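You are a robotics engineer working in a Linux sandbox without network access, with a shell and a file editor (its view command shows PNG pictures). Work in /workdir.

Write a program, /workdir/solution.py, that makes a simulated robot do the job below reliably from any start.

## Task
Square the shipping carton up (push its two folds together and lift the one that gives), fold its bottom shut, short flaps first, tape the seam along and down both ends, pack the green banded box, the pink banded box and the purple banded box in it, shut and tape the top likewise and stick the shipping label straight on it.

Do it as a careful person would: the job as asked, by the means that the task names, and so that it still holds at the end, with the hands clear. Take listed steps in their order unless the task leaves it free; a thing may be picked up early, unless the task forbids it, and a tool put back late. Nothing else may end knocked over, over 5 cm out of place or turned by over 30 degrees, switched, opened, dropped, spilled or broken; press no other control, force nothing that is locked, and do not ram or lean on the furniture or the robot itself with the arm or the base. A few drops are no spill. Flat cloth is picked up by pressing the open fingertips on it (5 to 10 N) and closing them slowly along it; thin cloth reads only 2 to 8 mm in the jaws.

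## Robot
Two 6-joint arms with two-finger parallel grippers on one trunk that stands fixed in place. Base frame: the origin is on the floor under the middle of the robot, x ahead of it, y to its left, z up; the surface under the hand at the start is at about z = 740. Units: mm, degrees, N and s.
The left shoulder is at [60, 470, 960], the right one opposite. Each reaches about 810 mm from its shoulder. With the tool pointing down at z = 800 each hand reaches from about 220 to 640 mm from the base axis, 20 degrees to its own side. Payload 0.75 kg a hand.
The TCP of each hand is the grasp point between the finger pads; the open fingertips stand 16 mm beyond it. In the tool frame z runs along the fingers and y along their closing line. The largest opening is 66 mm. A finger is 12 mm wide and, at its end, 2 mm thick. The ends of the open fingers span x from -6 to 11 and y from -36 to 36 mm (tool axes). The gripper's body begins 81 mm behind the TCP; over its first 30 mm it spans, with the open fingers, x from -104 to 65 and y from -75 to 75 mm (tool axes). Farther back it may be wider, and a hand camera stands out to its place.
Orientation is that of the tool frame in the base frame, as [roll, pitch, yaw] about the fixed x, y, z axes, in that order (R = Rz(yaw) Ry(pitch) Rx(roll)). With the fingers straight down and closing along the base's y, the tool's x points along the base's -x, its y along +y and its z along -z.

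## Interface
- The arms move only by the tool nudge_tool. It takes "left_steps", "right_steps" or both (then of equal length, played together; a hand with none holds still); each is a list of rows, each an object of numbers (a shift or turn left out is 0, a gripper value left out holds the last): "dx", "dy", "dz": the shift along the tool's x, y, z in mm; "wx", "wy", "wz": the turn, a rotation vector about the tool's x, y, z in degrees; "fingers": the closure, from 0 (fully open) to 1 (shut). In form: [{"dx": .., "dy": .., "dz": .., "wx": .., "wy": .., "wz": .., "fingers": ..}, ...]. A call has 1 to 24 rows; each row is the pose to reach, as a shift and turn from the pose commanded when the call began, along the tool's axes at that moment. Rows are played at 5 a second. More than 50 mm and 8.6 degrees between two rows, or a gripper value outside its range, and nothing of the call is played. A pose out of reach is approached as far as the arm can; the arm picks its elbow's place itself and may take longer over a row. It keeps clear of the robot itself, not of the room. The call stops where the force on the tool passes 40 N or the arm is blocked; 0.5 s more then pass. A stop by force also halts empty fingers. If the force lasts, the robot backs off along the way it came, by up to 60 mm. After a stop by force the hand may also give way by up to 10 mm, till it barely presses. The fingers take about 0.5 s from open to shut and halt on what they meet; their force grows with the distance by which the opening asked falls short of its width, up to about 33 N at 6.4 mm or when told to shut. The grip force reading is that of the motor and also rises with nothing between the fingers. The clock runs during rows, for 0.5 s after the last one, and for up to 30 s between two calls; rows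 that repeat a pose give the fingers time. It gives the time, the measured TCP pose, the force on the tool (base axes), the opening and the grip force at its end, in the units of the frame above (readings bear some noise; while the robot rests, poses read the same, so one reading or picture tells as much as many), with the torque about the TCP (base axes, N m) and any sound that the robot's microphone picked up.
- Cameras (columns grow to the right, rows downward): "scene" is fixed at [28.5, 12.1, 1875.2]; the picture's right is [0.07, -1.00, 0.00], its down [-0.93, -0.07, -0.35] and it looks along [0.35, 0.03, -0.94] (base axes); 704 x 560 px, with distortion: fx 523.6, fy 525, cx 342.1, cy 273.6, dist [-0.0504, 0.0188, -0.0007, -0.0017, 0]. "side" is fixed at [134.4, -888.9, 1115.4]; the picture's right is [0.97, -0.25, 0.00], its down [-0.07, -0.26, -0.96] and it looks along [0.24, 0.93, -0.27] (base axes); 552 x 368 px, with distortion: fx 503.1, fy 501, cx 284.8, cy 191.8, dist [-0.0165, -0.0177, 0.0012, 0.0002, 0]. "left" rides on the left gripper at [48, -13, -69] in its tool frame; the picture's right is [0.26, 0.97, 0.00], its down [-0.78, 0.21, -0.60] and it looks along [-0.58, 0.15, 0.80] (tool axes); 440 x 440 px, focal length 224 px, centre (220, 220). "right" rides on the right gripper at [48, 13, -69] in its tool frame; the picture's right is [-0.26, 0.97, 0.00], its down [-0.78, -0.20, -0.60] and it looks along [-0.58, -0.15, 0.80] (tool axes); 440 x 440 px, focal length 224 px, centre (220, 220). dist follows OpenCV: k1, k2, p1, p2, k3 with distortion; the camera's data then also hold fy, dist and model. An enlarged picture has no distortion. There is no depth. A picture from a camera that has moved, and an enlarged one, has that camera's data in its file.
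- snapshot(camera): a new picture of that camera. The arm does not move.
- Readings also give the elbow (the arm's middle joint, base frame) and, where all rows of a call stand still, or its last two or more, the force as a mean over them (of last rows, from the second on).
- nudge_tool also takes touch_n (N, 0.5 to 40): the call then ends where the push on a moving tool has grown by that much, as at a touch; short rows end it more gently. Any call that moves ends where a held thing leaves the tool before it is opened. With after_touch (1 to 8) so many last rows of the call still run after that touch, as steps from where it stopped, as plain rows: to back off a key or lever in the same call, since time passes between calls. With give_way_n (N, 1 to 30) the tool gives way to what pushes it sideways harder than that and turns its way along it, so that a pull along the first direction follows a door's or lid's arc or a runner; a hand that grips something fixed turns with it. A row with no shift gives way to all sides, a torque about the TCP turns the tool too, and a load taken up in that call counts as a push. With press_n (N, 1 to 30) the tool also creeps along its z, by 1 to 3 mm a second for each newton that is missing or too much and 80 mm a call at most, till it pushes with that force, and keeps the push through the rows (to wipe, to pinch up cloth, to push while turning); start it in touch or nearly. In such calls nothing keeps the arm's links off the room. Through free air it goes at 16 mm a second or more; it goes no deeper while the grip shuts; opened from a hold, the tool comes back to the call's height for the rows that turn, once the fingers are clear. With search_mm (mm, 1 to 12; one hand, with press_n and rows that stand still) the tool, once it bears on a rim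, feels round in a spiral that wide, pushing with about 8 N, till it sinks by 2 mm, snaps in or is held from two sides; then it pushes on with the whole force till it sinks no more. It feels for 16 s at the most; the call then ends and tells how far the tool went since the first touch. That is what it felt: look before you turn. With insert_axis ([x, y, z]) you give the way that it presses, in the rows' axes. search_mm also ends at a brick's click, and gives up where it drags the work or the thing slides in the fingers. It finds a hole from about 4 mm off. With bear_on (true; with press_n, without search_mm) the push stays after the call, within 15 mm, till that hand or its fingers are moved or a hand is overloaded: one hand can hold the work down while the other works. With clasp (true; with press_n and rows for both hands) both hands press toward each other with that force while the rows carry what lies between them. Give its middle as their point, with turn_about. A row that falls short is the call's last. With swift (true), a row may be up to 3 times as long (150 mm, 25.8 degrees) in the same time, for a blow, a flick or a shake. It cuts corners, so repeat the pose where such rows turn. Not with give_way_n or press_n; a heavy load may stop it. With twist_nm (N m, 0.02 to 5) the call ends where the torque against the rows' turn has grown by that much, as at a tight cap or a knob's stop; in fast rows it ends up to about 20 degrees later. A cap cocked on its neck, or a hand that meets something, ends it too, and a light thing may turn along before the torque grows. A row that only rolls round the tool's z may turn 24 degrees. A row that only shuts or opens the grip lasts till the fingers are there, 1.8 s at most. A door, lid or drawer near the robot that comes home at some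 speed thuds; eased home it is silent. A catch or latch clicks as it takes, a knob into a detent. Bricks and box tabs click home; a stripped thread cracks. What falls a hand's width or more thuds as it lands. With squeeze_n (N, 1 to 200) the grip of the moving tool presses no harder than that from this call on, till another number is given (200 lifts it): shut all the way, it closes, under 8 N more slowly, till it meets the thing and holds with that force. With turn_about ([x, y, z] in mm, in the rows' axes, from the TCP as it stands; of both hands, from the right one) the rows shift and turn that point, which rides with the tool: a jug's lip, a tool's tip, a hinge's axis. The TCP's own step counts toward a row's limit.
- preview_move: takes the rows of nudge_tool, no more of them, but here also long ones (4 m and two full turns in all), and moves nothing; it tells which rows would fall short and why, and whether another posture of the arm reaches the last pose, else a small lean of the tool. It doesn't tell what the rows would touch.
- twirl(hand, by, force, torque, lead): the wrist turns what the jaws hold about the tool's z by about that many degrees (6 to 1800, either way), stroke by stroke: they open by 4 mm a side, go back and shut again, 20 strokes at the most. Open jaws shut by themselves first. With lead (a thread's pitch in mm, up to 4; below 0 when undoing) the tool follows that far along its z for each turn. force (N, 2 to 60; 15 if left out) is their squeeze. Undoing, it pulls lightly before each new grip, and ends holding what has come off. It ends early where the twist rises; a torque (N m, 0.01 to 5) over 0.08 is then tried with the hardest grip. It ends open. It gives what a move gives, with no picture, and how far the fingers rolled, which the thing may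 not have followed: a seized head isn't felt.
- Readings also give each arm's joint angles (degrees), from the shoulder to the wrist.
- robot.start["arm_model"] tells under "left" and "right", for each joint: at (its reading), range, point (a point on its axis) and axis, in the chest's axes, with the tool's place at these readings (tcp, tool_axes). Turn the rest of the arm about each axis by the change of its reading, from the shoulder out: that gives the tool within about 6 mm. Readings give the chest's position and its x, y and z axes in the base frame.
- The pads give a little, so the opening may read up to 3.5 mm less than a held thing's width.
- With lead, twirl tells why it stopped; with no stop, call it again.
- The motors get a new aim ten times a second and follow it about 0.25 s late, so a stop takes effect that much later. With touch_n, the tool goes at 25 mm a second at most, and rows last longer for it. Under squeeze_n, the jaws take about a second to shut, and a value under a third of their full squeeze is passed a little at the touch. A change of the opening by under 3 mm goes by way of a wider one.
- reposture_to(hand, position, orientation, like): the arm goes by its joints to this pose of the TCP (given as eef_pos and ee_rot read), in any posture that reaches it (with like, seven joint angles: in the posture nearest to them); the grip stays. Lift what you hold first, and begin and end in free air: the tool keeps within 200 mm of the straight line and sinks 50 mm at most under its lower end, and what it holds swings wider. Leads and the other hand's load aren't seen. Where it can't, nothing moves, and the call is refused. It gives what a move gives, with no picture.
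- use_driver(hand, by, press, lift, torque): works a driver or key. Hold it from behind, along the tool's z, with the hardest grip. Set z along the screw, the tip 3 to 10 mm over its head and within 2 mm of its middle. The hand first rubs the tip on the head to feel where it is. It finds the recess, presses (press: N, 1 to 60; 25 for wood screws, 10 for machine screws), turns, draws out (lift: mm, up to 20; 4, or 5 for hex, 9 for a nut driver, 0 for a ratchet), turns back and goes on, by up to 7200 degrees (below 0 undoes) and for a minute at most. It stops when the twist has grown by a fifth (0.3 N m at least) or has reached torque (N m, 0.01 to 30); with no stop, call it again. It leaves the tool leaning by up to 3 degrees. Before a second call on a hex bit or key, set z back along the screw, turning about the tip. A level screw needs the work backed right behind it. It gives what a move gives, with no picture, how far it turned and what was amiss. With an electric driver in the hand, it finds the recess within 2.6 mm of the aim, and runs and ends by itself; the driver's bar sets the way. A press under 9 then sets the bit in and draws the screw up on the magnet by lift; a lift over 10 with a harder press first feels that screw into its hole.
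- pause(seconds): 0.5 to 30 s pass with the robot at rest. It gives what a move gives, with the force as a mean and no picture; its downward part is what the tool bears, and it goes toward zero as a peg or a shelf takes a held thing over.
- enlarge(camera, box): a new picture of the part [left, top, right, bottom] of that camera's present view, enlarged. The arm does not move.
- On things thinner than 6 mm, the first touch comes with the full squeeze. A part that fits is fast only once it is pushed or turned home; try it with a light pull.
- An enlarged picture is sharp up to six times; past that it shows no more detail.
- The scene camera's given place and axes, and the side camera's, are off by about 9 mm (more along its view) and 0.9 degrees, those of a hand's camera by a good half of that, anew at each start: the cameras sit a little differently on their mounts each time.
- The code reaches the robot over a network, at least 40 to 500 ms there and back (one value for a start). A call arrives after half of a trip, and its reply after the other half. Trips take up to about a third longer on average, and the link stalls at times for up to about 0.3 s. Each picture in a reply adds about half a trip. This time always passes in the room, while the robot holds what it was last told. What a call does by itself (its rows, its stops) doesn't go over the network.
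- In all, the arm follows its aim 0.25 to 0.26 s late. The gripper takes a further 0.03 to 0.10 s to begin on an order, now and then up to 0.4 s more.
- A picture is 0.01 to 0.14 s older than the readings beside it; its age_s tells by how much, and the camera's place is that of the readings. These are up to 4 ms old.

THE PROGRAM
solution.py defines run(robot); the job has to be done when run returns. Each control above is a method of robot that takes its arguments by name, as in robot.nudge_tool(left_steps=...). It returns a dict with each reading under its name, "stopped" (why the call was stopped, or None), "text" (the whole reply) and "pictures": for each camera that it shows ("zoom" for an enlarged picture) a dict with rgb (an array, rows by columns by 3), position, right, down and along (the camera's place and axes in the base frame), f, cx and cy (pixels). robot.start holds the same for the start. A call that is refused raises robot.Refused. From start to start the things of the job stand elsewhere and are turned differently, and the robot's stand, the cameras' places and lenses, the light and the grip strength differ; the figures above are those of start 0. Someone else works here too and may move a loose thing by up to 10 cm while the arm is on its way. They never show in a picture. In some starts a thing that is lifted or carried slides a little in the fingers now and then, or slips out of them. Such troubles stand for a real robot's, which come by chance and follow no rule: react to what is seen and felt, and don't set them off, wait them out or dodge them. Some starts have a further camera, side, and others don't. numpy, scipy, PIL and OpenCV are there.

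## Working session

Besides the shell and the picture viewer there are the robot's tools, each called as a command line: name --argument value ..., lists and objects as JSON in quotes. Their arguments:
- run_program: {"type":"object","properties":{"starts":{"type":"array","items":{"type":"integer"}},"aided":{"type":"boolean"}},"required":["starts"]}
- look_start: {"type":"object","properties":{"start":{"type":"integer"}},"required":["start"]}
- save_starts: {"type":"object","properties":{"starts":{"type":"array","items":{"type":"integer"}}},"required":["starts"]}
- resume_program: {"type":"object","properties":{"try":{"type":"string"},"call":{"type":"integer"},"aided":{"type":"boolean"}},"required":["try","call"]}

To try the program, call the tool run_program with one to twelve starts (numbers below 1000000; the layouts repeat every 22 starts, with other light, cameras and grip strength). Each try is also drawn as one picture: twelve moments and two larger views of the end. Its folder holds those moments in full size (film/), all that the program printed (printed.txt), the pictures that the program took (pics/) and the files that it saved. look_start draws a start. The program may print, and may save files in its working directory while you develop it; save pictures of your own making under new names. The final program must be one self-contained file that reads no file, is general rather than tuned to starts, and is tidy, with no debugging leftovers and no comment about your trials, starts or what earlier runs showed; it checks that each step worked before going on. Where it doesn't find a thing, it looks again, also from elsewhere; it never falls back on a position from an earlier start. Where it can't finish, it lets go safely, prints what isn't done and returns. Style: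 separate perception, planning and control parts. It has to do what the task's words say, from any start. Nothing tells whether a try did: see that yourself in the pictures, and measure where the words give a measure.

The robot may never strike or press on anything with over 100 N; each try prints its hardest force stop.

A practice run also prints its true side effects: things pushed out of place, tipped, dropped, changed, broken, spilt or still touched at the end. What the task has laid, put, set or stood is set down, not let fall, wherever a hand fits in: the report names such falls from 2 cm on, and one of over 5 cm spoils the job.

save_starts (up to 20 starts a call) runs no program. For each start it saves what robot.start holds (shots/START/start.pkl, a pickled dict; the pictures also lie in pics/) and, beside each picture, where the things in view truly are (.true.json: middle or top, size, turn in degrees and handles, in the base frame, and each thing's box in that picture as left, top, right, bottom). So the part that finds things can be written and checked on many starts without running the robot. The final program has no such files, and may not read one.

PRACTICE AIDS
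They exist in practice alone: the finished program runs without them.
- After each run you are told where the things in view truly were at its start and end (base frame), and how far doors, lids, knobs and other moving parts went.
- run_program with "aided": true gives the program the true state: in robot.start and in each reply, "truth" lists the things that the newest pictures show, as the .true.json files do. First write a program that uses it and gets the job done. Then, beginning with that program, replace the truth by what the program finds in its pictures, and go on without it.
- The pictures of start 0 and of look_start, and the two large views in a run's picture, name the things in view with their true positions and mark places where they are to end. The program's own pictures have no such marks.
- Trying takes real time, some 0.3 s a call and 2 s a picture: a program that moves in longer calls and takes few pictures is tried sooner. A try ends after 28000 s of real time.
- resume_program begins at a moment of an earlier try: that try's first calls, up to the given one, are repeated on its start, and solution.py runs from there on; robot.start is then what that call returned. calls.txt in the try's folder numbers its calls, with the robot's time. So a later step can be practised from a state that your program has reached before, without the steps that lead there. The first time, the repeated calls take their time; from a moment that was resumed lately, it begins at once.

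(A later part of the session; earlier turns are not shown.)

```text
truly, at the start (base frame, mm): shipping carton middle [441.0, 99.0, 742.0], turned -87.0 degrees; green banded box middle [397.0, 390.0, 800.0], turned -65.0 degrees; shipping carton inside top [383.0, 95.0, 826.0], turned -87.0 degrees; pink banded box middle [486.0, 435.0, 800.0], turned -63.0 degrees; purple banded box middle [575.0, 480.0, 800.0], turned -61.0 degrees; shipping label middle [399.0, -405.0, 821.0], turned -88.0 degrees; shipping carton back bottom flap middle [344.0, -72.0, 751.0], turned to 0.0 degrees (shut 90.0, open 0.0); shipping carton right bottom flap middle [350.0, -109.0, 745.0], turned to -0.0 degrees (shut 90.0, open 0.0); shipping carton front bottom flap middle [335.0, 93.0, 742.0], turned to 0.0 degrees (shut 90.0, open 0.0); shipping carton back wall middle [451.0, -66.0, 751.0], turned to 178.0 degrees (shut 90.0, open 0.0); shipping carton left bottom flap middle [336.0, 130.0, 749.0], turned to 0.0 degrees (shut 90.0, open 0.0); shipping carton left wall middle [439.0, 136.0, 749.0], turned to 2.0 degrees (shut 90.0, open 0.0); goods board middle [486.0, 435.0, 743.0], turned -63.0 degrees; red tape gun middle [393.0, -263.0, 775.0], turned 7.0 degrees; shipping carton back top flap middle [557.0, -60.0, 751.0], turned to 0.0 degrees (shut 90.0, open 0.0); shipping carton front top flap middle [547.0, 105.0, 742.0], turned to 0.0 degrees (shut 90.0, open 0.0)
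truly, at the end (base frame, mm): shipping carton middle [409.0, 41.0, 806.0], turned -32.0 degrees; green banded box middle [435.0, -72.0, 801.0], turned 58.0 degrees; shipping carton inside top [364.0, -31.0, 748.0], turned -32.0 degrees; pink banded box middle [293.0, 14.0, 801.0], turned 58.0 degrees; purple banded box middle [362.0, -29.0, 797.0], turned 59.0 degrees; shipping label middle [337.0, -64.0, 873.0], turned 59.0 degrees; label feeder middle [425.0, -404.0, 783.0], turned -88.0 degrees; shipping carton back top flap middle [340.0, -66.0, 871.0], turned to 89.9 degrees (shut 90.0, open 0.0); red tape gun middle [393.0, -254.0, 775.0], turned 8.0 degrees; shipping carton right top flap middle [431.0, -72.0, 867.0], turned to 89.8 degrees (shut 90.0, open 0.0); shipping carton back wall middle [317.0, -101.0, 806.0], turned to 89.4 degrees (shut 90.0, open 0.0); tape gun board middle [412.0, -335.0, 743.0], turned -88.0 degrees; shipping carton left top flap middle [295.0, 11.0, 867.0], turned to 89.8 degrees (shut 90.0, open 0.0); shipping carton front top flap middle [386.0, 5.0, 871.0], turned to 90.1 degrees (shut 90.0, open 0.0); shipping carton right wall middle [466.0, -95.0, 806.0], turned to 90.6 degrees (shut 90.0, open 0.0); goods board middle [486.0, 435.0, 743.0], turned -63.0 degrees
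truly, parts that move: shipping carton back bottom flap turns from 90 (shut) to 0 (open) degrees: 0 at the start, -1.5 to 90.5 on the way, 90 at the end; shipping carton right bottom flap turns from 90 (shut) to 0 (open) degrees: -0 at the start, -0 to 153.1 on the way, 89.7 at the end; shipping carton front bottom flap turns from 90 (shut) to 0 (open) degrees: 0 at the start, -1.5 to 90.4 on the way, 90 at the end; shipping carton back wall turns from 90 (shut) to 0 (open) degrees: 178 at the start, 45 to 178 on the way, 89.4 at the end; shipping carton left bottom flap turns from 90 (shut) to 0 (open) degrees: 0 at the start, 0 to 149.7 on the way, 89.7 at the end; shipping carton left wall turns from 90 (shut) to 0 (open) degrees: 2 at the start, 2 to 135 on the way, 90.6 at the end; shipping carton back top flap turns from 90 (shut) to 0 (open) degrees: 0 at the start, -1.5 to 90.3 on the way, 89.9 at the end; shipping carton front top flap turns from 90 (shut) to 0 (open) degrees: 0 at the start, -1.1 to 90.3 on the way, 90.1 at the end
The carton is packed, taped and labelled.

start 204: the program ran to its end; ended at 1132 s after 544 calls; force stops 0; side effects: none; picture: runs/082_start204/film.png
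truly, at the start (base frame, mm): green banded box middle [362.0, 407.0, 800.0], turned -56.0 degrees; shipping carton inside top [411.0, 131.0, 826.0], turned -87.0 degrees; pink banded box middle [443.0, 465.0, 800.0], turned -54.0 degrees; purple banded box middle [525.0, 523.0, 800.0], turned -52.0 degrees; shipping label middle [448.0, -399.0, 821.0], turned -90.0 degrees; shipping carton back bottom flap middle [372.0, -36.0, 751.0], turned to 0.0 degrees (shut 90.0, open 0.0); shipping carton right bottom flap middle [377.0, -73.0, 745.0], turned to -0.0 degrees (shut 90.0, open 0.0); shipping carton front bottom flap middle [363.0, 129.0, 742.0], turned to 0.0 degrees (shut 90.0, open 0.0); shipping carton left bottom flap middle [365.0, 167.0, 749.0], turned to 0.0 degrees (shut 90.0, open 0.0); shipping carton back wall middle [478.0, -30.0, 751.0], turned to 178.0 degrees (shut 90.0, open 0.0); shipping carton right wall middle [480.0, -68.0, 745.0], turned to 2.0 degrees (shut 90.0, open 0.0); shipping carton left wall middle [468.0, 172.0, 749.0], turned to 2.0 degrees (shut 90.0, open 0.0); red tape gun middle [445.0, -257.0, 775.0], turned 5.0 degrees; shipping carton back top flap middle [584.0, -25.0, 751.0], turned to 0.0 degrees (shut 90.0, open 0.0); shipping carton right top flap middle [582.0, -63.0, 745.0], turned to -0.0 degrees (shut 90.0, open 0.0); shipping carton front top flap middle [576.0, 140.0, 742.0], turned to 0.0 degrees (shut 90.0, open 0.0)
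truly, at the end (base frame, mm): shipping carton middle [394.0, 42.0, 806.0], turned -35.0 degrees; green banded box middle [414.0, -71.0, 801.0], turned 56.0 degrees; shipping carton inside top [346.0, -27.0, 748.0], turned -35.0 degrees; pink banded box middle [278.0, 21.0, 801.0], turned 57.0 degrees; purple banded box middle [347.0, -25.0, 797.0], turned 56.0 degrees; shipping label middle [323.0, -62.0, 873.0], turned 56.0 degrees; shipping carton back top flap middle [327.0, -65.0, 871.0], turned to 90.0 degrees (shut 90.0, open 0.0); shipping carton right top flap middle [413.0, -76.0, 867.0], turned to 89.8 degrees (shut 90.0, open 0.0); label feeder middle [474.0, -399.0, 783.0], turned -90.0 degrees; shipping carton back wall middle [303.0, -100.0, 806.0], turned to 92.3 degrees (shut 90.0, open 0.0); red tape gun middle [452.0, -248.0, 775.0], turned 6.0 degrees; tape gun board middle [462.0, -329.0, 743.0], turned -90.0 degrees; shipping carton left top flap middle [284.0, 18.0, 867.0], turned to 89.8 degrees (shut 90.0, open 0.0); shipping carton right wall middle [449.0, -98.0, 806.0], turned to 87.7 degrees (shut 90.0, open 0.0); shipping carton front top flap middle [370.0, 8.0, 871.0], turned to 90.1 degrees (shut 90.0, open 0.0); goods board middle [443.0, 465.0, 743.0], turned -54.0 degrees
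truly, parts that move: shipping carton back bottom flap turns from 90 (shut) to 0 (open) degrees: 0 at the start, -0.2 to 90.4 on the way, 90 at the end; shipping carton right bottom flap turns from 90 (shut) to 0 (open) degrees: -0 at the start, -0 to 151.4 on the way, 89.7 at the end; shipping carton front bottom flap turns from 90 (shut) to 0 (open) degrees: 0 at the start, -0.5 to 90.3 on the way, 90 at the end; shipping carton left bottom flap turns from 90 (shut) to 0 (open) degrees: 0 at the start, 0 to 152.3 on the way, 89.7 at the end; shipping carton back wall turns from 90 (shut) to 0 (open) degrees: 178 at the start, 45 to 178 on the way, 92.3 at the end; shipping carton right wall turns from 90 (shut) to 0 (open) degrees: 2 at the start, 2 to 135 on the way, 87.7 at the end; shipping carton left wall turns from 90 (shut) to 0 (open) degrees: 2 at the start, 2 to 135 on the way, 87.7 at the end; shipping carton back top flap turns from 90 (shut) to 0 (open) degrees: 0 at the start, -1.5 to 90.3 on the way, 90 at the end
The carton is packed, taped and labelled.

start 205: the program ran to its end; ended at 963 s after 527 calls; force stops 0; side effects: none; picture: runs/082_start205/film.png
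truly, at the start (base frame, mm): green banded box middle [567.0, 348.0, 800.0], turned -10.0 degrees; shipping carton inside top [367.0, 161.0, 826.0], turned -120.0 degrees; pink banded box middle [581.0, 447.0, 800.0], turned -8.0 degrees; purple banded box middle [596.0, 546.0, 800.0], turned -6.0 degrees; shipping label middle [399.0, -411.0, 821.0], turned -96.0 degrees; shipping carton back wall middle [334.0, -11.0, 751.0], turned to 178.0 degrees (shut 90.0, open 0.0); shipping carton right wall middle [315.0, -43.0, 745.0], turned to 2.0 degrees (shut 90.0, open 0.0); shipping carton back top flap middle [426.0, -64.0, 751.0], turned to 0.0 degrees (shut 90.0, open 0.0); shipping carton right top flap middle [403.0, -95.0, 745.0], turned to -0.0 degrees (shut 90.0, open 0.0); shipping carton back bottom flap middle [242.0, 43.0, 751.0], turned to 0.0 degrees (shut 90.0, open 0.0); shipping carton front top flap middle [509.0, 78.0, 742.0], turned to 0.0 degrees (shut 90.0, open 0.0); shipping carton left wall middle [436.0, 164.0, 749.0], turned to 2.0 degrees (shut 90.0, open 0.0); shipping carton left bottom flap middle [348.0, 216.0, 749.0], turned to 0.0 degrees (shut 90.0, open 0.0); shipping carton front bottom flap middle [325.0, 186.0, 742.0], turned to 0.0 degrees (shut 90.0, open 0.0); shipping carton left top flap middle [525.0, 112.0, 749.0], turned to 0.0 degrees (shut 90.0, open 0.0); red tape gun middle [413.0, -270.0, 775.0], turned -1.0 degrees
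truly, at the end (base frame, mm): shipping carton middle [484.0, 86.0, 806.0], turned -92.0 degrees; green banded box middle [403.0, 1.0, 801.0], turned -2.0 degrees; shipping carton inside top [400.0, 89.0, 748.0], turned -92.0 degrees; pink banded box middle [377.0, 165.0, 820.0], turned -95.0 degrees; purple banded box middle [596.0, 546.0, 800.0], turned -6.0 degrees; shipping label middle [399.0, -411.0, 821.0], turned -96.0 degrees; shipping carton left top flap middle [404.0, 210.0, 909.0], turned to -0.0 degrees (shut 90.0, open 0.0); shipping carton back top flap middle [317.0, 92.0, 913.0], turned to 1.1 degrees (shut 90.0, open 0.0); shipping carton left wall middle [404.0, 210.0, 806.0], turned to 90.0 degrees (shut 90.0, open 0.0); shipping carton front top flap middle [485.0, 86.0, 913.0], turned to -0.9 degrees (shut 90.0, open 0.0); label feeder middle [425.0, -414.0, 783.0], turned -96.0 degrees; red tape gun middle [415.0, -266.0, 775.0], turned -2.0 degrees; shipping carton right top flap middle [396.0, -33.0, 909.0], turned to 0.0 degrees (shut 90.0, open 0.0); tape gun board middle [421.0, -343.0, 743.0], turned -96.0 degrees; shipping carton back wall middle [316.0, 92.0, 806.0], turned to 90.0 degrees (shut 90.0, open 0.0); shipping carton left bottom flap middle [403.0, 169.0, 745.0], turned to 89.7 degrees (shut 90.0, open 0.0)
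truly, parts that move: shipping carton back wall turns from 90 (shut) to 0 (open) degrees: 178 at the start, 45 to 178 on the way, 90 at the end; shipping carton right wall turns from 90 (shut) to 0 (open) degrees: 2 at the start, 2 to 135 on the way, 90 at the end; shipping carton back top flap turns from 90 (shut) to 0 (open) degrees: 0 at the start, -3.2 to 6.5 on the way, 1.1 at the end; shipping carton right top flap turns from 90 (shut) to 0 (open) degrees: -0 at the start, -0 to -0 on the way, 0 at the end; shipping carton back bottom flap turns from 90 (shut) to 0 (open) degrees: 0 at the start, 0 to 90.6 on the way, 90 at the end; shipping carton front top flap turns from 90 (shut) to 0 (open) degrees: 0 at the start, -12.1 to 1.6 on the way, -0.9 at the end; shipping carton left wall turns from 90 (shut) to 0 (open) degrees: 2 at the start, 2 to 135 on the way, 90 at the end; shipping carton left bottom flap turns from 90 (shut) to 0 (open) degrees: 0 at the start, 0 to 150.2 on the way, 89.7 at the end
Setback: the carton cannot be brought into place
Setback: the carton cannot be brought into place
Setback: the carton cannot be brought into place
Setback: the carton cannot be brought into place
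Setback: the carton cannot be brought into place
Stopped while packing the purple banded box: the carton cannot be brought into place.
Not done: packing the purple banded box; folding the top shut; taping the top; sticking the label on.

start 206: the program ran to its end; ended at 1118 s after 549 calls; force stops 0; side effects: none; picture: runs/082_start206/film.png
truly, at the start (base frame, mm): shipping carton middle [378.0, 106.0, 742.0], turned -77.0 degrees; green banded box middle [373.0, 530.0, 800.0], turned 168.0 degrees; shipping carton inside top [321.0, 93.0, 826.0], turned -77.0 degrees; pink banded box middle [356.0, 431.0, 800.0], turned 170.0 degrees; purple banded box middle [339.0, 333.0, 800.0], turned 172.0 degrees; shipping label middle [399.0, -409.0, 821.0], turned -91.0 degrees; shipping carton back bottom flap middle [311.0, -78.0, 751.0], turned to -0.0 degrees (shut 90.0, open 0.0); goods board middle [356.0, 431.0, 743.0], turned 170.0 degrees; shipping carton right bottom flap middle [323.0, -114.0, 745.0], turned to 0.4 degrees (shut 90.0, open 0.0); shipping carton front bottom flap middle [274.0, 82.0, 742.0], turned to 0.0 degrees (shut 90.0, open 0.0); shipping carton back wall middle [415.0, -54.0, 751.0], turned to 178.0 degrees (shut 90.0, open 0.0); shipping carton left bottom flap middle [269.0, 120.0, 749.0], turned to 0.0 degrees (shut 90.0, open 0.0); shipping carton left wall middle [369.0, 143.0, 749.0], turned to 2.0 degrees (shut 90.0, open 0.0); shipping carton back top flap middle [519.0, -30.0, 751.0], turned to 0.0 degrees (shut 90.0, open 0.0); red tape gun middle [400.0, -267.0, 775.0], turned 4.0 degrees; shipping carton front top flap middle [481.0, 130.0, 742.0], turned to 0.0 degrees (shut 90.0, open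 0.0)
truly, at the end (base frame, mm): shipping carton middle [403.0, 39.0, 806.0], turned -36.0 degrees; green banded box middle [421.0, -73.0, 801.0], turned -125.0 degrees; shipping carton inside top [353.0, -29.0, 748.0], turned -36.0 degrees; pink banded box middle [285.0, 26.0, 801.0], turned -124.0 degrees; purple banded box middle [350.0, -26.0, 797.0], turned -126.0 degrees; shipping label middle [328.0, -63.0, 873.0], turned 54.0 degrees; label feeder middle [426.0, -410.0, 783.0], turned -91.0 degrees; shipping carton back top flap middle [334.0, -67.0, 871.0], turned to 89.9 degrees (shut 90.0, open 0.0); red tape gun middle [404.0, -258.0, 775.0], turned 5.0 degrees; shipping carton right top flap middle [420.0, -80.0, 867.0], turned to 89.8 degrees (shut 90.0, open 0.0); tape gun board middle [416.0, -340.0, 743.0], turned -91.0 degrees; shipping carton back wall middle [309.0, -101.0, 806.0], turned to 92.3 degrees (shut 90.0, open 0.0); goods board middle [356.0, 431.0, 743.0], turned 170.0 degrees; shipping carton left top flap middle [293.0, 17.0, 867.0], turned to 89.8 degrees (shut 90.0, open 0.0); shipping carton front top flap middle [379.0, 5.0, 871.0], turned to 90.1 degrees (shut 90.0, open 0.0); shipping carton right wall middle [454.0, -104.0, 806.0], turned to 87.7 degrees (shut 90.0, open 0.0)
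truly, parts that move: shipping carton back bottom flap turns from 90 (shut) to 0 (open) degrees: -0 at the start, -0.1 to 90.3 on the way, 90 at the end; shipping carton right bottom flap turns from 90 (shut) to 0 (open) degrees: 0.4 at the start, -0.1 to 151 on the way, 89.7 at the end; shipping carton front bottom flap turns from 90 (shut) to 0 (open) degrees: 0 at the start, 0 to 90.4 on the way, 90 at the end; shipping carton back wall turns from 90 (shut) to 0 (open) degrees: 178 at the start, 45 to 178 on the way, 92.3 at the end; shipping carton left bottom flap turns from 90 (shut) to 0 (open) degrees: 0 at the start, -0.4 to 155 on the way, 89.7 at the end; shipping carton left wall turns from 90 (shut) to 0 (open) degrees: 2 at the start, 2 to 135 on the way, 87.7 at the end; shipping carton back top flap turns from 90 (shut) to 0 (open) degrees: 0 at the start, -1.5 to 90.3 on the way, 89.9 at the end; shipping carton front top flap turns from 90 (shut) to 0 (open) degrees: 0 at the start, -0.5 to 90.3 on the way, 90.1 at the end
The carton is packed, taped and labelled.

start 207: the program ran to its end; ended at 1036 s after 520 calls; force stops 0; side effects: none; picture: runs/082_start207/film.png
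truly, at the start (base frame, mm): shipping carton middle [378.0, 113.0, 742.0], turned -90.0 degrees; green banded box middle [452.0, 533.0, 800.0], turned 173.0 degrees; shipping carton inside top [319.0, 113.0, 826.0], turned -90.0 degrees; pink banded box middle [443.0, 434.0, 800.0], turned 175.0 degrees; purple banded box middle [434.0, 334.0, 800.0], turned 177.0 degrees; shipping label middle [413.0, -417.0, 821.0], turned -90.0 degrees; shipping carton back wall middle [378.0, -52.0, 751.0], turned to 178.0 degrees (shut 90.0, open 0.0); shipping carton back bottom flap middle [271.0, -52.0, 751.0], turned to 0.0 degrees (shut 90.0, open 0.0); shipping carton right wall middle [378.0, -90.0, 745.0], turned to 2.0 degrees (shut 90.0, open 0.0); shipping carton right bottom flap middle [275.0, -90.0, 745.0], turned to -0.0 degrees (shut 90.0, open 0.0); shipping carton back top flap middle [485.0, -52.0, 751.0], turned to 0.0 degrees (shut 90.0, open 0.0); shipping carton front bottom flap middle [271.0, 113.0, 742.0], turned to 0.0 degrees (shut 90.0, open 0.0); shipping carton right top flap middle [481.0, -90.0, 745.0], turned to -0.0 degrees (shut 90.0, open 0.0); shipping carton left wall middle [378.0, 150.0, 749.0], turned to 2.0 degrees (shut 90.0, open 0.0); shipping carton left bottom flap middle [275.0, 151.0, 749.0], turned to 0.0 degrees (shut 90.0, open 0.0); shipping carton front top flap middle [485.0, 113.0, 742.0], turned to 0.0 degrees (shut 90.0, open 0.0)
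truly, at the end (base frame, mm): shipping carton middle [399.0, 47.0, 806.0], turned -32.0 degrees; green banded box middle [421.0, -65.0, 801.0], turned -121.0 degrees; shipping carton inside top [353.0, -25.0, 748.0], turned -32.0 degrees; pink banded box middle [282.0, 21.0, 801.0], turned -122.0 degrees; purple banded box middle [351.0, -21.0, 797.0], turned -123.0 degrees; shipping label middle [331.0, -59.0, 873.0], turned 59.0 degrees; shipping carton back top flap middle [330.0, -60.0, 871.0], turned to 90.0 degrees (shut 90.0, open 0.0); label feeder middle [439.0, -417.0, 783.0], turned -90.0 degrees; red tape gun middle [420.0, -264.0, 775.0], turned 6.0 degrees; shipping carton right top flap middle [421.0, -67.0, 867.0], turned to 89.8 degrees (shut 90.0, open 0.0); shipping carton back wall middle [308.0, -95.0, 806.0], turned to 89.8 degrees (shut 90.0, open 0.0); tape gun board middle [428.0, -347.0, 743.0], turned -90.0 degrees; shipping carton left top flap middle [285.0, 18.0, 867.0], turned to 89.8 degrees (shut 90.0, open 0.0); goods board middle [443.0, 434.0, 743.0], turned 175.0 degrees; shipping carton front top flap middle [376.0, 11.0, 871.0], turned to 90.1 degrees (shut 90.0, open 0.0); shipping carton right wall middle [456.0, -90.0, 806.0], turned to 90.2 degrees (shut 90.0, open 0.0)
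truly, parts that move: shipping carton back wall turns from 90 (shut) to 0 (open) degrees: 178 at the start, 45 to 178 on the way, 89.8 at the end; shipping carton back bottom flap turns from 90 (shut) to 0 (open) degrees: 0 at the start, -1.1 to 90.5 on the way, 90 at the end; shipping carton right wall turns from 90 (shut) to 0 (open) degrees: 2 at the start, 2 to 135 on the way, 90.2 at the end; shipping carton right bottom flap turns from 90 (shut) to 0 (open) degrees: -0 at the start, -0 to 153 on the way, 89.7 at the end; shipping carton back top flap turns from 90 (shut) to 0 (open) degrees: 0 at the start, -1.4 to 90.3 on the way, 90 at the end; shipping carton front bottom flap turns from 90 (shut) to 0 (open) degrees: 0 at the start, -1 to 90.5 on the way, 90 at the end; shipping carton right top flap turns from 90 (shut) to 0 (open) degrees: -0 at the start, -0 to 98.9 on the way, 89.8 at the end; shipping carton left wall turns from 90 (shut) to 0 (open) degrees: 2 at the start, 2 to 135 on the way, 90.2 at the end
The carton is packed, taped and labelled.

start 208: the program ran to its end; ended at 1155 s after 538 calls; force stops 2, the hardest at 40 N; side effects: none; picture: runs/082_start208/film.png
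truly, at the start (base frame, mm): green banded box middle [584.0, 498.0, 800.0], turned 110.0 degrees; shipping carton inside top [388.0, 186.0, 826.0], turned -114.0 degrees; pink banded box middle [491.0, 460.0, 800.0], turned 112.0 degrees; purple banded box middle [399.0, 422.0, 800.0], turned 114.0 degrees; shipping label middle [412.0, -404.0, 821.0], turned -77.0 degrees; shipping carton back bottom flap middle [276.0, 56.0, 751.0], turned to 0.0 degrees (shut 90.0, open 0.0); shipping carton right bottom flap middle [264.0, 20.0, 745.0], turned to -0.0 degrees (shut 90.0, open 0.0); shipping carton back wall middle [373.0, 12.0, 751.0], turned to 178.0 degrees (shut 90.0, open 0.0); shipping carton right wall middle [357.0, -23.0, 745.0], turned to 2.0 degrees (shut 90.0, open 0.0); shipping carton back top flap middle [470.0, -33.0, 751.0], turned to 0.0 degrees (shut 90.0, open 0.0); shipping carton right top flap middle [451.0, -65.0, 745.0], turned to -0.0 degrees (shut 90.0, open 0.0); shipping carton front bottom flap middle [344.0, 206.0, 742.0], turned to 0.0 degrees (shut 90.0, open 0.0); shipping carton left bottom flap middle [363.0, 238.0, 749.0], turned to 0.0 degrees (shut 90.0, open 0.0); shipping carton left wall middle [457.0, 196.0, 749.0], turned to 2.0 degrees (shut 90.0, open 0.0); shipping carton front top flap middle [538.0, 118.0, 742.0], turned to 0.0 degrees (shut 90.0, open 0.0); red tape gun middle [378.0, -266.0, 775.0], turned 18.0 degrees
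truly, at the end (base frame, mm): shipping carton middle [394.0, 55.0, 806.0], turned -30.0 degrees; green banded box middle [426.0, -58.0, 801.0], turned -119.0 degrees; shipping carton inside top [353.0, -19.0, 748.0], turned -30.0 degrees; pink banded box middle [282.0, 22.0, 801.0], turned -119.0 degrees; purple banded box middle [353.0, -21.0, 797.0], turned -119.0 degrees; shipping label middle [338.0, -57.0, 873.0], turned 61.0 degrees; label feeder middle [437.0, -398.0, 783.0], turned -77.0 degrees; red tape gun middle [383.0, -254.0, 775.0], turned 10.0 degrees; shipping carton back top flap middle [337.0, -59.0, 871.0], turned to 89.9 degrees (shut 90.0, open 0.0); tape gun board middle [410.0, -332.0, 743.0], turned -77.0 degrees; shipping carton right top flap middle [424.0, -61.0, 867.0], turned to 89.8 degrees (shut 90.0, open 0.0); shipping carton back wall middle [317.0, -95.0, 806.0], turned to 92.3 degrees (shut 90.0, open 0.0); shipping carton left top flap middle [287.0, 21.0, 867.0], turned to 89.8 degrees (shut 90.0, open 0.0); shipping carton front top flap middle [374.0, 18.0, 871.0], turned to 90.1 degrees (shut 90.0, open 0.0); shipping carton right wall middle [461.0, -81.0, 806.0], turned to 87.7 degrees (shut 90.0, open 0.0); shipping carton left wall middle [250.0, 40.0, 806.0], turned to 87.7 degrees (shut 90.0, open 0.0)
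truly, parts that move: shipping carton back bottom flap turns from 90 (shut) to 0 (open) degrees: 0 at the start, 0 to 90.4 on the way, 90 at the end; shipping carton right bottom flap turns from 90 (shut) to 0 (open) degrees: -0 at the start, -0 to 149.9 on the way, 89.7 at the end; shipping carton back wall turns from 90 (shut) to 0 (open) degrees: 178 at the start, 45 to 178 on the way, 92.3 at the end; shipping carton right wall turns from 90 (shut) to 0 (open) degrees: 2 at the start, 2 to 135 on the way, 87.7 at the end; shipping carton back top flap turns from 90 (shut) to 0 (open) degrees: 0 at the start, -1.5 to 90.3 on the way, 89.9 at the end; shipping carton right top flap turns from 90 (shut) to 0 (open) degrees: -0 at the start, -0 to 99 on the way, 89.8 at the end; shipping carton front bottom flap turns from 90 (shut) to 0 (open) degrees: 0 at the start, 0 to 90.4 on the way, 90 at the end; shipping carton left bottom flap turns from 90 (shut) to 0 (open) degrees: 0 at the start, 0 to 151.9 on the way, 89.7 at the end
The carton is packed, taped and labelled.

start 209: the program ran to its end; ended at 1072 s after 546 calls; force stops 0; side effects: none; picture: runs/082_start209/film.png
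truly, at the start (base frame, mm): shipping carton middle [438.0, 74.0, 742.0], turned -87.0 degrees; green banded box middle [592.0, 386.0, 800.0], turned 57.0 degrees; shipping carton inside top [379.0, 71.0, 826.0], turned -87.0 degrees; pink banded box middle [506.0, 438.0, 800.0], turned 59.0 degrees; purple banded box middle [420.0, 489.0, 800.0], turned 61.0 degrees; shipping label middle [413.0, -422.0, 821.0], turned -88.0 degrees; shipping carton back bottom flap middle [340.0, -97.0, 752.0], turned to 0.0 degrees (shut 90.0, open 0.0); shipping carton front bottom flap middle [331.0, 68.0, 742.0], turned to 0.0 degrees (shut 90.0, open 0.0); shipping carton right bottom flap middle [346.0, -134.0, 745.0], turned to 0.0 degrees (shut 90.0, open 0.0); shipping carton left bottom flap middle [333.0, 106.0, 749.0], turned to 0.0 degrees (shut 90.0, open 0.0); shipping carton back wall middle [447.0, -91.0, 752.0], turned to 178.0 degrees (shut 90.0, open 0.0); shipping carton right wall middle [449.0, -129.0, 745.0], turned to 2.0 degrees (shut 90.0, open 0.0); shipping carton left wall middle [435.0, 111.0, 749.0], turned to 2.0 degrees (shut 90.0, open 0.0); goods board middle [506.0, 438.0, 743.0], turned 59.0 degrees; red tape gun middle [407.0, -280.0, 775.0], turned 7.0 degrees; shipping carton back top flap middle [553.0, -85.0, 752.0], turned to 0.0 degrees (shut 90.0, open 0.0)
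truly, at the end (base frame, mm): shipping carton middle [409.0, 44.0, 806.0], turned -34.0 degrees; green banded box middle [431.0, -65.0, 801.0], turned 59.0 degrees; shipping carton inside top [362.0, -26.0, 748.0], turned -34.0 degrees; pink banded box middle [290.0, 27.0, 801.0], turned 56.0 degrees; purple banded box middle [361.0, -22.0, 797.0], turned 56.0 degrees; shipping label middle [335.0, -58.0, 873.0], turned 56.0 degrees; shipping carton back top flap middle [338.0, -61.0, 871.0], turned to 90.0 degrees (shut 90.0, open 0.0); red tape gun middle [415.0, -269.0, 775.0], turned 7.0 degrees; label feeder middle [439.0, -421.0, 783.0], turned -88.0 degrees; shipping carton right top flap middle [428.0, -71.0, 867.0], turned to 89.8 degrees (shut 90.0, open 0.0); shipping carton back wall middle [315.0, -96.0, 806.0], turned to 90.1 degrees (shut 90.0, open 0.0); tape gun board middle [426.0, -352.0, 743.0], turned -88.0 degrees; shipping carton left top flap middle [295.0, 18.0, 867.0], turned to 89.8 degrees (shut 90.0, open 0.0); shipping carton front top flap middle [385.0, 9.0, 871.0], turned to 90.1 degrees (shut 90.0, open 0.0); shipping carton right wall middle [463.0, -94.0, 806.0], turned to 89.9 degrees (shut 90.0, open 0.0); shipping carton left wall middle [260.0, 42.0, 806.0], turned to 89.9 degrees (shut 90.0, open 0.0)
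truly, parts that move: shipping carton back bottom flap turns from 90 (shut) to 0 (open) degrees: 0 at the start, 0 to 90.6 on the way, 90 at the end; shipping carton front bottom flap turns from 90 (shut) to 0 (open) degrees: 0 at the start, 0 to 90.5 on the way, 90 at the end; shipping carton right bottom flap turns from 90 (shut) to 0 (open) degrees: 0 at the start, 0 to 143.1 on the way, 89.7 at the end; shipping carton left bottom flap turns from 90 (shut) to 0 (open) degrees: 0 at the start, -0.2 to 155.1 on the way, 89.7 at the end; shipping carton back wall turns from 90 (shut) to 0 (open) degrees: 178 at the start, 45 to 178 on the way, 90.1 at the end; shipping carton right wall turns from 90 (shut) to 0 (open) degrees: 2 at the start, 2 to 135 on the way, 89.9 at the end; shipping carton left wall turns from 90 (shut) to 0 (open) degrees: 2 at the start, 2 to 135 on the way, 89.9 at the end; shipping carton back top flap turns from 90 (shut) to 0 (open) degrees: 0 at the start, -0.8 to 90.3 on the way, 90 at the end
The carton is packed, taped and labelled.

start 210: the program ran to its end; ended at 1072 s after 537 calls; force stops 0; side effects: none; picture: runs/082_start210/film.png
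truly, at the start (base frame, mm): shipping carton middle [444.0, 110.0, 742.0], turned -97.0 degrees; green banded box middle [433.0, 533.0, 800.0], turned -153.0 degrees; shipping carton inside top [386.0, 117.0, 826.0], turned -97.0 degrees; pink banded box middle [481.0, 445.0, 800.0], turned -151.0 degrees; purple banded box middle [530.0, 358.0, 800.0], turned -149.0 degrees; shipping label middle [417.0, -422.0, 821.0], turned -91.0 degrees; shipping carton back bottom flap middle [319.0, -41.0, 751.0], turned to 0.0 degrees (shut 90.0, open 0.0); shipping carton right bottom flap middle [318.0, -79.0, 745.0], turned to -0.0 degrees (shut 90.0, open 0.0); goods board middle [481.0, 445.0, 743.0], turned -151.0 degrees; shipping carton back wall middle [425.0, -53.0, 751.0], turned to 178.0 degrees (shut 90.0, open 0.0); shipping carton right wall middle [420.0, -91.0, 745.0], turned to 2.0 degrees (shut 90.0, open 0.0); shipping carton front bottom flap middle [338.0, 123.0, 742.0], turned to 0.0 degrees (shut 90.0, open 0.0); shipping carton left bottom flap middle [346.0, 160.0, 749.0], turned to 0.0 degrees (shut 90.0, open 0.0); shipping carton left wall middle [448.0, 148.0, 749.0], turned to 2.0 degrees (shut 90.0, open 0.0); shipping carton back top flap middle [531.0, -66.0, 751.0], turned to 0.0 degrees (shut 90.0, open 0.0); red tape gun middle [418.0, -280.0, 775.0], turned 4.0 degrees
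truly, at the end (base frame, mm): shipping carton middle [397.0, 46.0, 806.0], turned -34.0 degrees; green banded box middle [418.0, -62.0, 801.0], turned -122.0 degrees; shipping carton inside top [351.0, -24.0, 748.0], turned -34.0 degrees; pink banded box middle [278.0, 24.0, 801.0], turned -123.0 degrees; purple banded box middle [348.0, -23.0, 797.0], turned -123.0 degrees; shipping label middle [327.0, -58.0, 873.0], turned 56.0 degrees; shipping carton back top flap middle [329.0, -61.0, 871.0], turned to 89.9 degrees (shut 90.0, open 0.0); label feeder middle [443.0, -422.0, 783.0], turned -91.0 degrees; shipping carton right top flap middle [418.0, -70.0, 867.0], turned to 89.8 degrees (shut 90.0, open 0.0); red tape gun middle [433.0, -268.0, 775.0], turned 5.0 degrees; shipping carton back wall middle [305.0, -96.0, 806.0], turned to 90.8 degrees (shut 90.0, open 0.0); tape gun board middle [433.0, -352.0, 743.0], turned -91.0 degrees; shipping carton left top flap middle [285.0, 20.0, 867.0], turned to 89.8 degrees (shut 90.0, open 0.0); shipping carton front top flap middle [374.0, 11.0, 871.0], turned to 90.1 degrees (shut 90.0, open 0.0); shipping carton right wall middle [453.0, -93.0, 806.0], turned to 89.2 degrees (shut 90.0, open 0.0); shipping carton left wall middle [250.0, 43.0, 806.0], turned to 89.2 degrees (shut 90.0, open 0.0)
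truly, parts that move: shipping carton back bottom flap turns from 90 (shut) to 0 (open) degrees: 0 at the start, -0.3 to 90.4 on the way, 90 at the end; shipping carton right bottom flap turns from 90 (shut) to 0 (open) degrees: -0 at the start, -0 to 151.2 on the way, 89.7 at the end; shipping carton back wall turns from 90 (shut) to 0 (open) degrees: 178 at the start, 45 to 178 on the way, 90.8 at the end; shipping carton right wall turns from 90 (shut) to 0 (open) degrees: 2 at the start, 2 to 135 on the way, 89.2 at the end; shipping carton front bottom flap turns from 90 (shut) to 0 (open) degrees: 0 at the start, -0.3 to 90.4 on the way, 90 at the end; shipping carton left bottom flap turns from 90 (shut) to 0 (open) degrees: 0 at the start, 0 to 150.5 on the way, 89.7 at the end; shipping carton left wall turns from 90 (shut) to 0 (open) degrees: 2 at the start, 2 to 135 on the way, 89.2 at the end; shipping carton back top flap turns from 90 (shut) to 0 (open) degrees: 0 at the start, -1.5 to 90.3 on the way, 89.9 at the end
Setback: it slipped out of the fingers
The carton is packed, taped and labelled.

start 211: the program ran to its end; ended at 1034 s after 526 calls; force stops 0; side effects: none; picture: runs/082_start211/film.png
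truly, at the start (base frame, mm): green banded box middle [519.0, 539.0, 800.0], turned 147.0 degrees; shipping carton inside top [373.0, 110.0, 826.0], turned -100.0 degrees; pink banded box middle [468.0, 452.0, 800.0], turned 149.0 degrees; purple banded box middle [417.0, 366.0, 800.0], turned 151.0 degrees; shipping label middle [390.0, -401.0, 821.0], turned -96.0 degrees; shipping carton back bottom flap middle [296.0, -44.0, 752.0], turned to 0.0 degrees (shut 90.0, open 0.0); shipping carton back wall middle [401.0, -63.0, 752.0], turned to 178.0 degrees (shut 90.0, open 0.0); shipping carton right wall middle [395.0, -100.0, 745.0], turned to 2.0 degrees (shut 90.0, open 0.0); shipping carton front bottom flap middle [326.0, 118.0, 742.0], turned to 0.0 degrees (shut 90.0, open 0.0); shipping carton back top flap middle [506.0, -82.0, 752.0], turned to 0.0 degrees (shut 90.0, open 0.0); shipping carton left bottom flap middle [336.0, 155.0, 749.0], turned to 0.0 degrees (shut 90.0, open 0.0); shipping carton left wall middle [437.0, 137.0, 749.0], turned to 2.0 degrees (shut 90.0, open 0.0); shipping carton front top flap middle [535.0, 81.0, 742.0], turned to 0.0 degrees (shut 90.0, open 0.0); shipping carton left top flap middle [538.0, 118.0, 749.0], turned to 0.0 degrees (shut 90.0, open 0.0); red tape gun middle [403.0, -260.0, 775.0], turned -1.0 degrees; tape gun board middle [412.0, -333.0, 743.0], turned -96.0 degrees
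truly, at the end (base frame, mm): shipping carton middle [396.0, 47.0, 806.0], turned -35.0 degrees; green banded box middle [422.0, -74.0, 801.0], turned -123.0 degrees; shipping carton inside top [348.0, -22.0, 748.0], turned -35.0 degrees; pink banded box middle [279.0, 26.0, 801.0], turned -123.0 degrees; purple banded box middle [347.0, -24.0, 797.0], turned -125.0 degrees; shipping label middle [325.0, -57.0, 873.0], turned 55.0 degrees; label feeder middle [416.0, -404.0, 783.0], turned -96.0 degrees; shipping carton back top flap middle [329.0, -61.0, 871.0], turned to 90.0 degrees (shut 90.0, open 0.0); red tape gun middle [407.0, -248.0, 775.0], turned 1.0 degrees; shipping carton right top flap middle [415.0, -71.0, 867.0], turned to 89.8 degrees (shut 90.0, open 0.0); tape gun board middle [412.0, -333.0, 743.0], turned -96.0 degrees; shipping carton back wall middle [305.0, -95.0, 806.0], turned to 92.3 degrees (shut 90.0, open 0.0); shipping carton left top flap middle [286.0, 23.0, 867.0], turned to 89.8 degrees (shut 90.0, open 0.0); shipping carton right wall middle [450.0, -94.0, 806.0], turned to 87.7 degrees (shut 90.0, open 0.0); shipping carton front top flap middle [372.0, 13.0, 871.0], turned to 90.1 degrees (shut 90.0, open 0.0); goods board middle [468.0, 452.0, 743.0], turned 149.0 degrees
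truly, parts that move: shipping carton back bottom flap turns from 90 (shut) to 0 (open) degrees: 0 at the start, 0 to 90.5 on the way, 90 at the end; shipping carton back wall turns from 90 (shut) to 0 (open) degrees: 178 at the start, 45 to 178 on the way, 92.3 at the end; shipping carton right wall turns from 90 (shut) to 0 (open) degrees: 2 at the start, 2 to 135 on the way, 87.7 at the end; shipping carton front bottom flap turns from 90 (shut) to 0 (open) degrees: 0 at the start, 0 to 90.4 on the way, 90 at the end; shipping carton back top flap turns from 90 (shut) to 0 (open) degrees: 0 at the start, -1.5 to 90.3 on the way, 90 at the end; shipping carton left bottom flap turns from 90 (shut) to 0 (open) degrees: 0 at the start, 0 to 152.9 on the way, 89.7 at the end; shipping carton left wall turns from 90 (shut) to 0 (open) degrees: 2 at the start, 2 to 135 on the way, 87.7 at the end; shipping carton front top flap turns from 90 (shut) to 0 (open) degrees: 0 at the start, -0.1 to 90.3 on the way, 90.1 at the end
The carton is packed, taped and labelled.
```

```bash
cd /workdir && cat runs/082_start205/printed.txt | tail -20; ls runs/082_start205 runs/082_start205/pics | head -120; wc -l runs/082_start205/calls.txt
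```

```text
Setback: the carton cannot be brought into place
Setback: the carton cannot be brought into place
Setback: the carton cannot be brought into place
Setback: the carton cannot be brought into place
Setback: the carton cannot be brought into place
Stopped while packing the purple banded box: the carton cannot be brought into place.
Not done: packing the purple banded box; folding the top shut; taping the top; sticking the label on.
runs/082_start205:
calls.txt
film
film.png
pics
printed.txt
solution.py

runs/082_start205/pics:
000_left.json
000_left.png
000_right.json
000_right.png
000_scene.json
000_scene.png
000_side.json
000_side.png
002_zoom.json
002_zoom.png
005_left.json
005_left.png
007_left.json
007_left.png
010_left.json
010_left.png
012_left.json
012_left.png
016_left.json
016_left.png
018_left.json
018_left.png
021_left.json
021_left.png
023_left.json
023_left.png
027_right.json
027_right.png
030_right.json
030_right.png
032_right.json
032_right.png
035_right.json
035_right.png
037_right.json
037_right.png
040_right.json
040_right.png
042_right.json
042_right.png
045_right.json
045_right.png
048_zoom.json
048_zoom.png
051_zoom.json
051_zoom.png
052_zoom.json
052_zoom.png
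054_zoom.json
054_zoom.png
057_zoom.json
057_zoom.png
070_zoom.json
070_zoom.png
072_zoom.json
072_zoom.png
099_zoom.json
099_zoom.png
107_zoom.json
107_zoom.png
109_zoom.json
109_zoom.png
112_zoom.json
112_zoom.png
126_zoom.json
126_zoom.png
127_zoom.json
127_zoom.png
129_zoom.json
129_zoom.png
137_zoom.json
137_zoom.png
139_zoom.json
139_zoom.png
151_zoom.json
151_zoom.png
152_zoom.json
152_zoom.png
154_zoom.json
154_zoom.png
165_zoom.json
165_zoom.png
168_right.json
168_right.png
170_right.json
170_right.png
177_zoom.json
177_zoom.png
181_zoom.json
181_zoom.png
191_zoom.json
191_zoom.png
231_zoom.json
231_zoom.png
254_right.json
254_right.png
256_zoom.json
256_zoom.png
257_zoom.json
257_zoom.png
259_left.json
259_left.png
260_right.json
260_right.png
262_zoom.json
262_zoom.png
264_zoom.json
264_zoom.png
277_zoom.json
277_zoom.png
279_zoom.json
527 runs/082_start205/calls.txt
```

View /workdir/runs/082_start205/film.png

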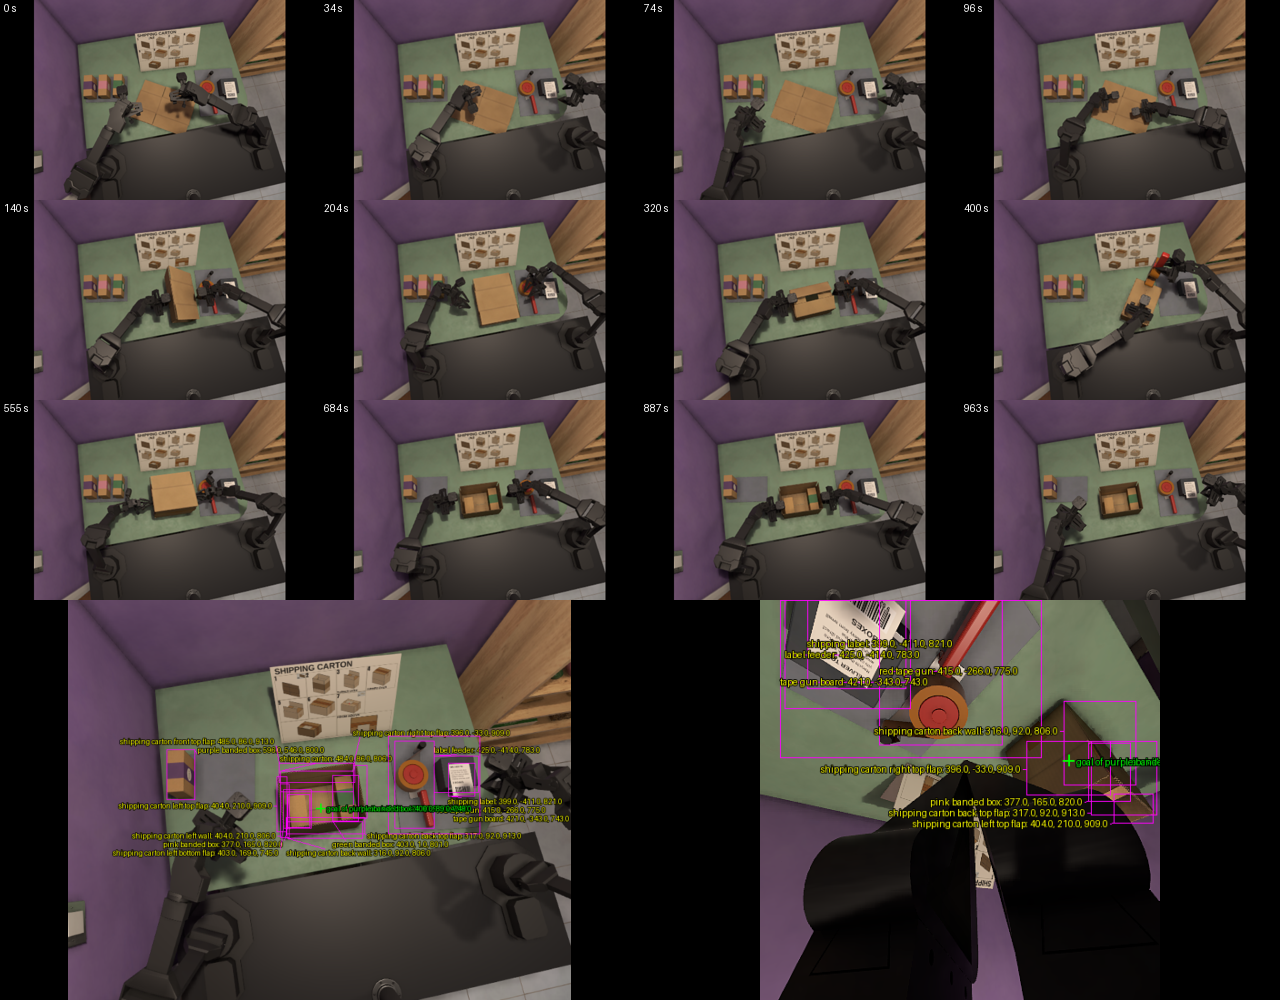

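```bash
cd /workdir && ls runs/082_start205/pics/*.png | sed 's/.*\///' | tr '\n' ' ' | cut -c 700-; echo; sed -n 300,440p runs/082_start205/calls.txt | cut -c1-170
```

```text
png 264_zoom.png 277_zoom.png 279_zoom.png 293_zoom.png 294_zoom.png 296_zoom.png 306_zoom.png 308_left.png 314_zoom.png 316_zoom.png 317_left.png 323_left.png 325_left.png 327_left.png 330_left.png 335_zoom.png 336_zoom.png 337_zoom.png 339_left.png 345_zoom.png 347_zoom.png 348_left.png 351_left.png 353_left.png 356_left.png 358_left.png 363_zoom.png 364_zoom.png 365_zoom.png 367_zoom.png 379_zoom.png 382_zoom.png 391_zoom.png 393_zoom.png 403_zoom.png 407_zoom.png 409_zoom.png 419_zoom.png 421_zoom.png 431_zoom.png 434_zoom.png 444_zoom.png 447_zoom.png 449_zoom.png 459_zoom.png 462_zoom.png 471_zoom.png 473_zoom.png 485_zoom.png 488_zoom.png 490_zoom.png 503_zoom.png 505_zoom.png 514_zoom.png 516_zoom.png 529_zoom.png 532_zoom.png 534_zoom.png 546_zoom.png 548_zoom.png 561_zoom.png 563_zoom.png 575_zoom.png 

300 633.3 s nudge_tool
301 634.7 s nudge_tool
302 636.8 s nudge_tool
303 636.9 s enlarge
304 640.7 s nudge_tool
305 640.8 s enlarge
306 641.0 s snapshot
307 642.2 s nudge_tool
308 645.6 s nudge_tool
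309 645.7 s snapshot
310 647.9 s nudge_tool
311 648.0 s snapshot
312 649.6 s nudge_tool
313 649.7 s snapshot
314 651.7 s nudge_tool
315 651.9 s snapshot
316 653.4 s nudge_tool
317 655.5 s nudge_tool
318 658.7 s nudge_tool
319 661.0 s nudge_tool
320 661.1 s enlarge
321 661.4 s enlarge
322 661.6 s enlarge
323 664.0 s nudge_tool
324 664.1 s enlarge
325 665.2 s nudge_tool
326 666.3 s nudge_tool
327 667.3 s nudge_tool
328 668.3 s nudge_tool
329 671.0 s nudge_tool
330 673.5 s nudge_tool
331 674.6 s nudge_tool
332 676.6 s nudge_tool
333 678.1 s nudge_tool
334 679.1 s nudge_tool
335 681.4 s nudge_tool
336 681.5 s enlarge
337 683.9 s nudge_tool
338 684.0 s enlarge
339 685.2 s nudge_tool
340 688.0 s nudge_tool
341 690.5 s nudge_tool
342 691.5 s nudge_tool
343 693.6 s nudge_tool
344 695.0 s nudge_tool
345 696.0 s nudge_tool
346 698.3 s nudge_tool
347 698.4 s enlarge
348 700.8 s nudge_tool
349 700.9 s enlarge
350 702.0 s nudge_tool
351 703.1 s nudge_tool
352 705.7 s nudge_tool
353 708.2 s nudge_tool
354 709.2 s nudge_tool
355 711.2 s nudge_tool
356 712.7 s nudge_tool
357 713.7 s nudge_tool
358 716.0 s nudge_tool
359 716.1 s enlarge
360 717.6 s nudge_tool
361 719.9 s nudge_tool
362 720.0 s enlarge
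363 722.4 s nudge_tool
364 722.5 s enlarge
365 723.7 s nudge_tool
366 724.7 s nudge_tool
367 725.7 s nudge_tool
368 728.4 s nudge_tool
369 730.8 s nudge_tool
370 732.9 s nudge_tool
371 734.3 s nudge_tool
372 735.6 s nudge_tool
373 737.9 s nudge_tool
374 738.1 s enlarge
375 740.6 s nudge_tool
376 740.7 s enlarge
377 741.9 s nudge_tool
378 743.0 s nudge_tool
379 745.6 s nudge_tool
380 748.1 s nudge_tool
381 749.1 s nudge_tool
382 751.2 s nudge_tool
383 752.6 s nudge_tool
384 753.7 s nudge_tool
385 756.0 s nudge_tool
386 756.1 s enlarge
387 758.5 s nudge_tool
388 758.6 s enlarge
389 759.8 s nudge_tool
390 760.8 s nudge_tool
391 763.5 s nudge_tool
392 765.9 s nudge_tool
393 767.1 s nudge_tool
394 769.3 s nudge_tool
395 770.7 s nudge_tool
396 771.8 s nudge_tool
397 774.1 s nudge_tool
398 774.2 s enlarge
399 775.8 s nudge_tool
400 778.1 s nudge_tool
401 778.2 s enlarge
402 780.8 s nudge_tool
403 780.9 s enlarge
404 782.1 s nudge_tool
405 783.1 s nudge_tool
406 785.8 s nudge_tool
407 788.2 s nudge_tool
408 789.4 s nudge_tool
409 791.5 s nudge_tool
410 793.0 s nudge_tool
411 794.0 s nudge_tool
412 796.2 s nudge_tool
413 796.4 s enlarge
414 799.0 s nudge_tool
415 799.1 s enlarge
416 800.4 s nudge_tool
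417 803.0 s nudge_tool
418 805.5 s nudge_tool
419 806.5 s nudge_tool
420 808.6 s nudge_tool
421 810.0 s nudge_tool
422 811.1 s nudge_tool
423 813.3 s nudge_tool
424 813.4 s enlarge
425 815.8 s nudge_tool
426 816.0 s enlarge
427 817.1 s nudge_tool
428 818.1 s nudge_tool
429 819.2 s nudge_tool
430 820.2 s nudge_tool
431 822.9 s nudge_tool
432 825.3 s nudge_tool
433 826.3 s nudge_tool
434 828.4 s nudge_tool
435 829.9 s nudge_tool
436 831.1 s nudge_tool
437 833.4 s nudge_tool
438 833.5 s enlarge
439 835.0 s nudge_tool
440 837.3 s nudge_tool
```

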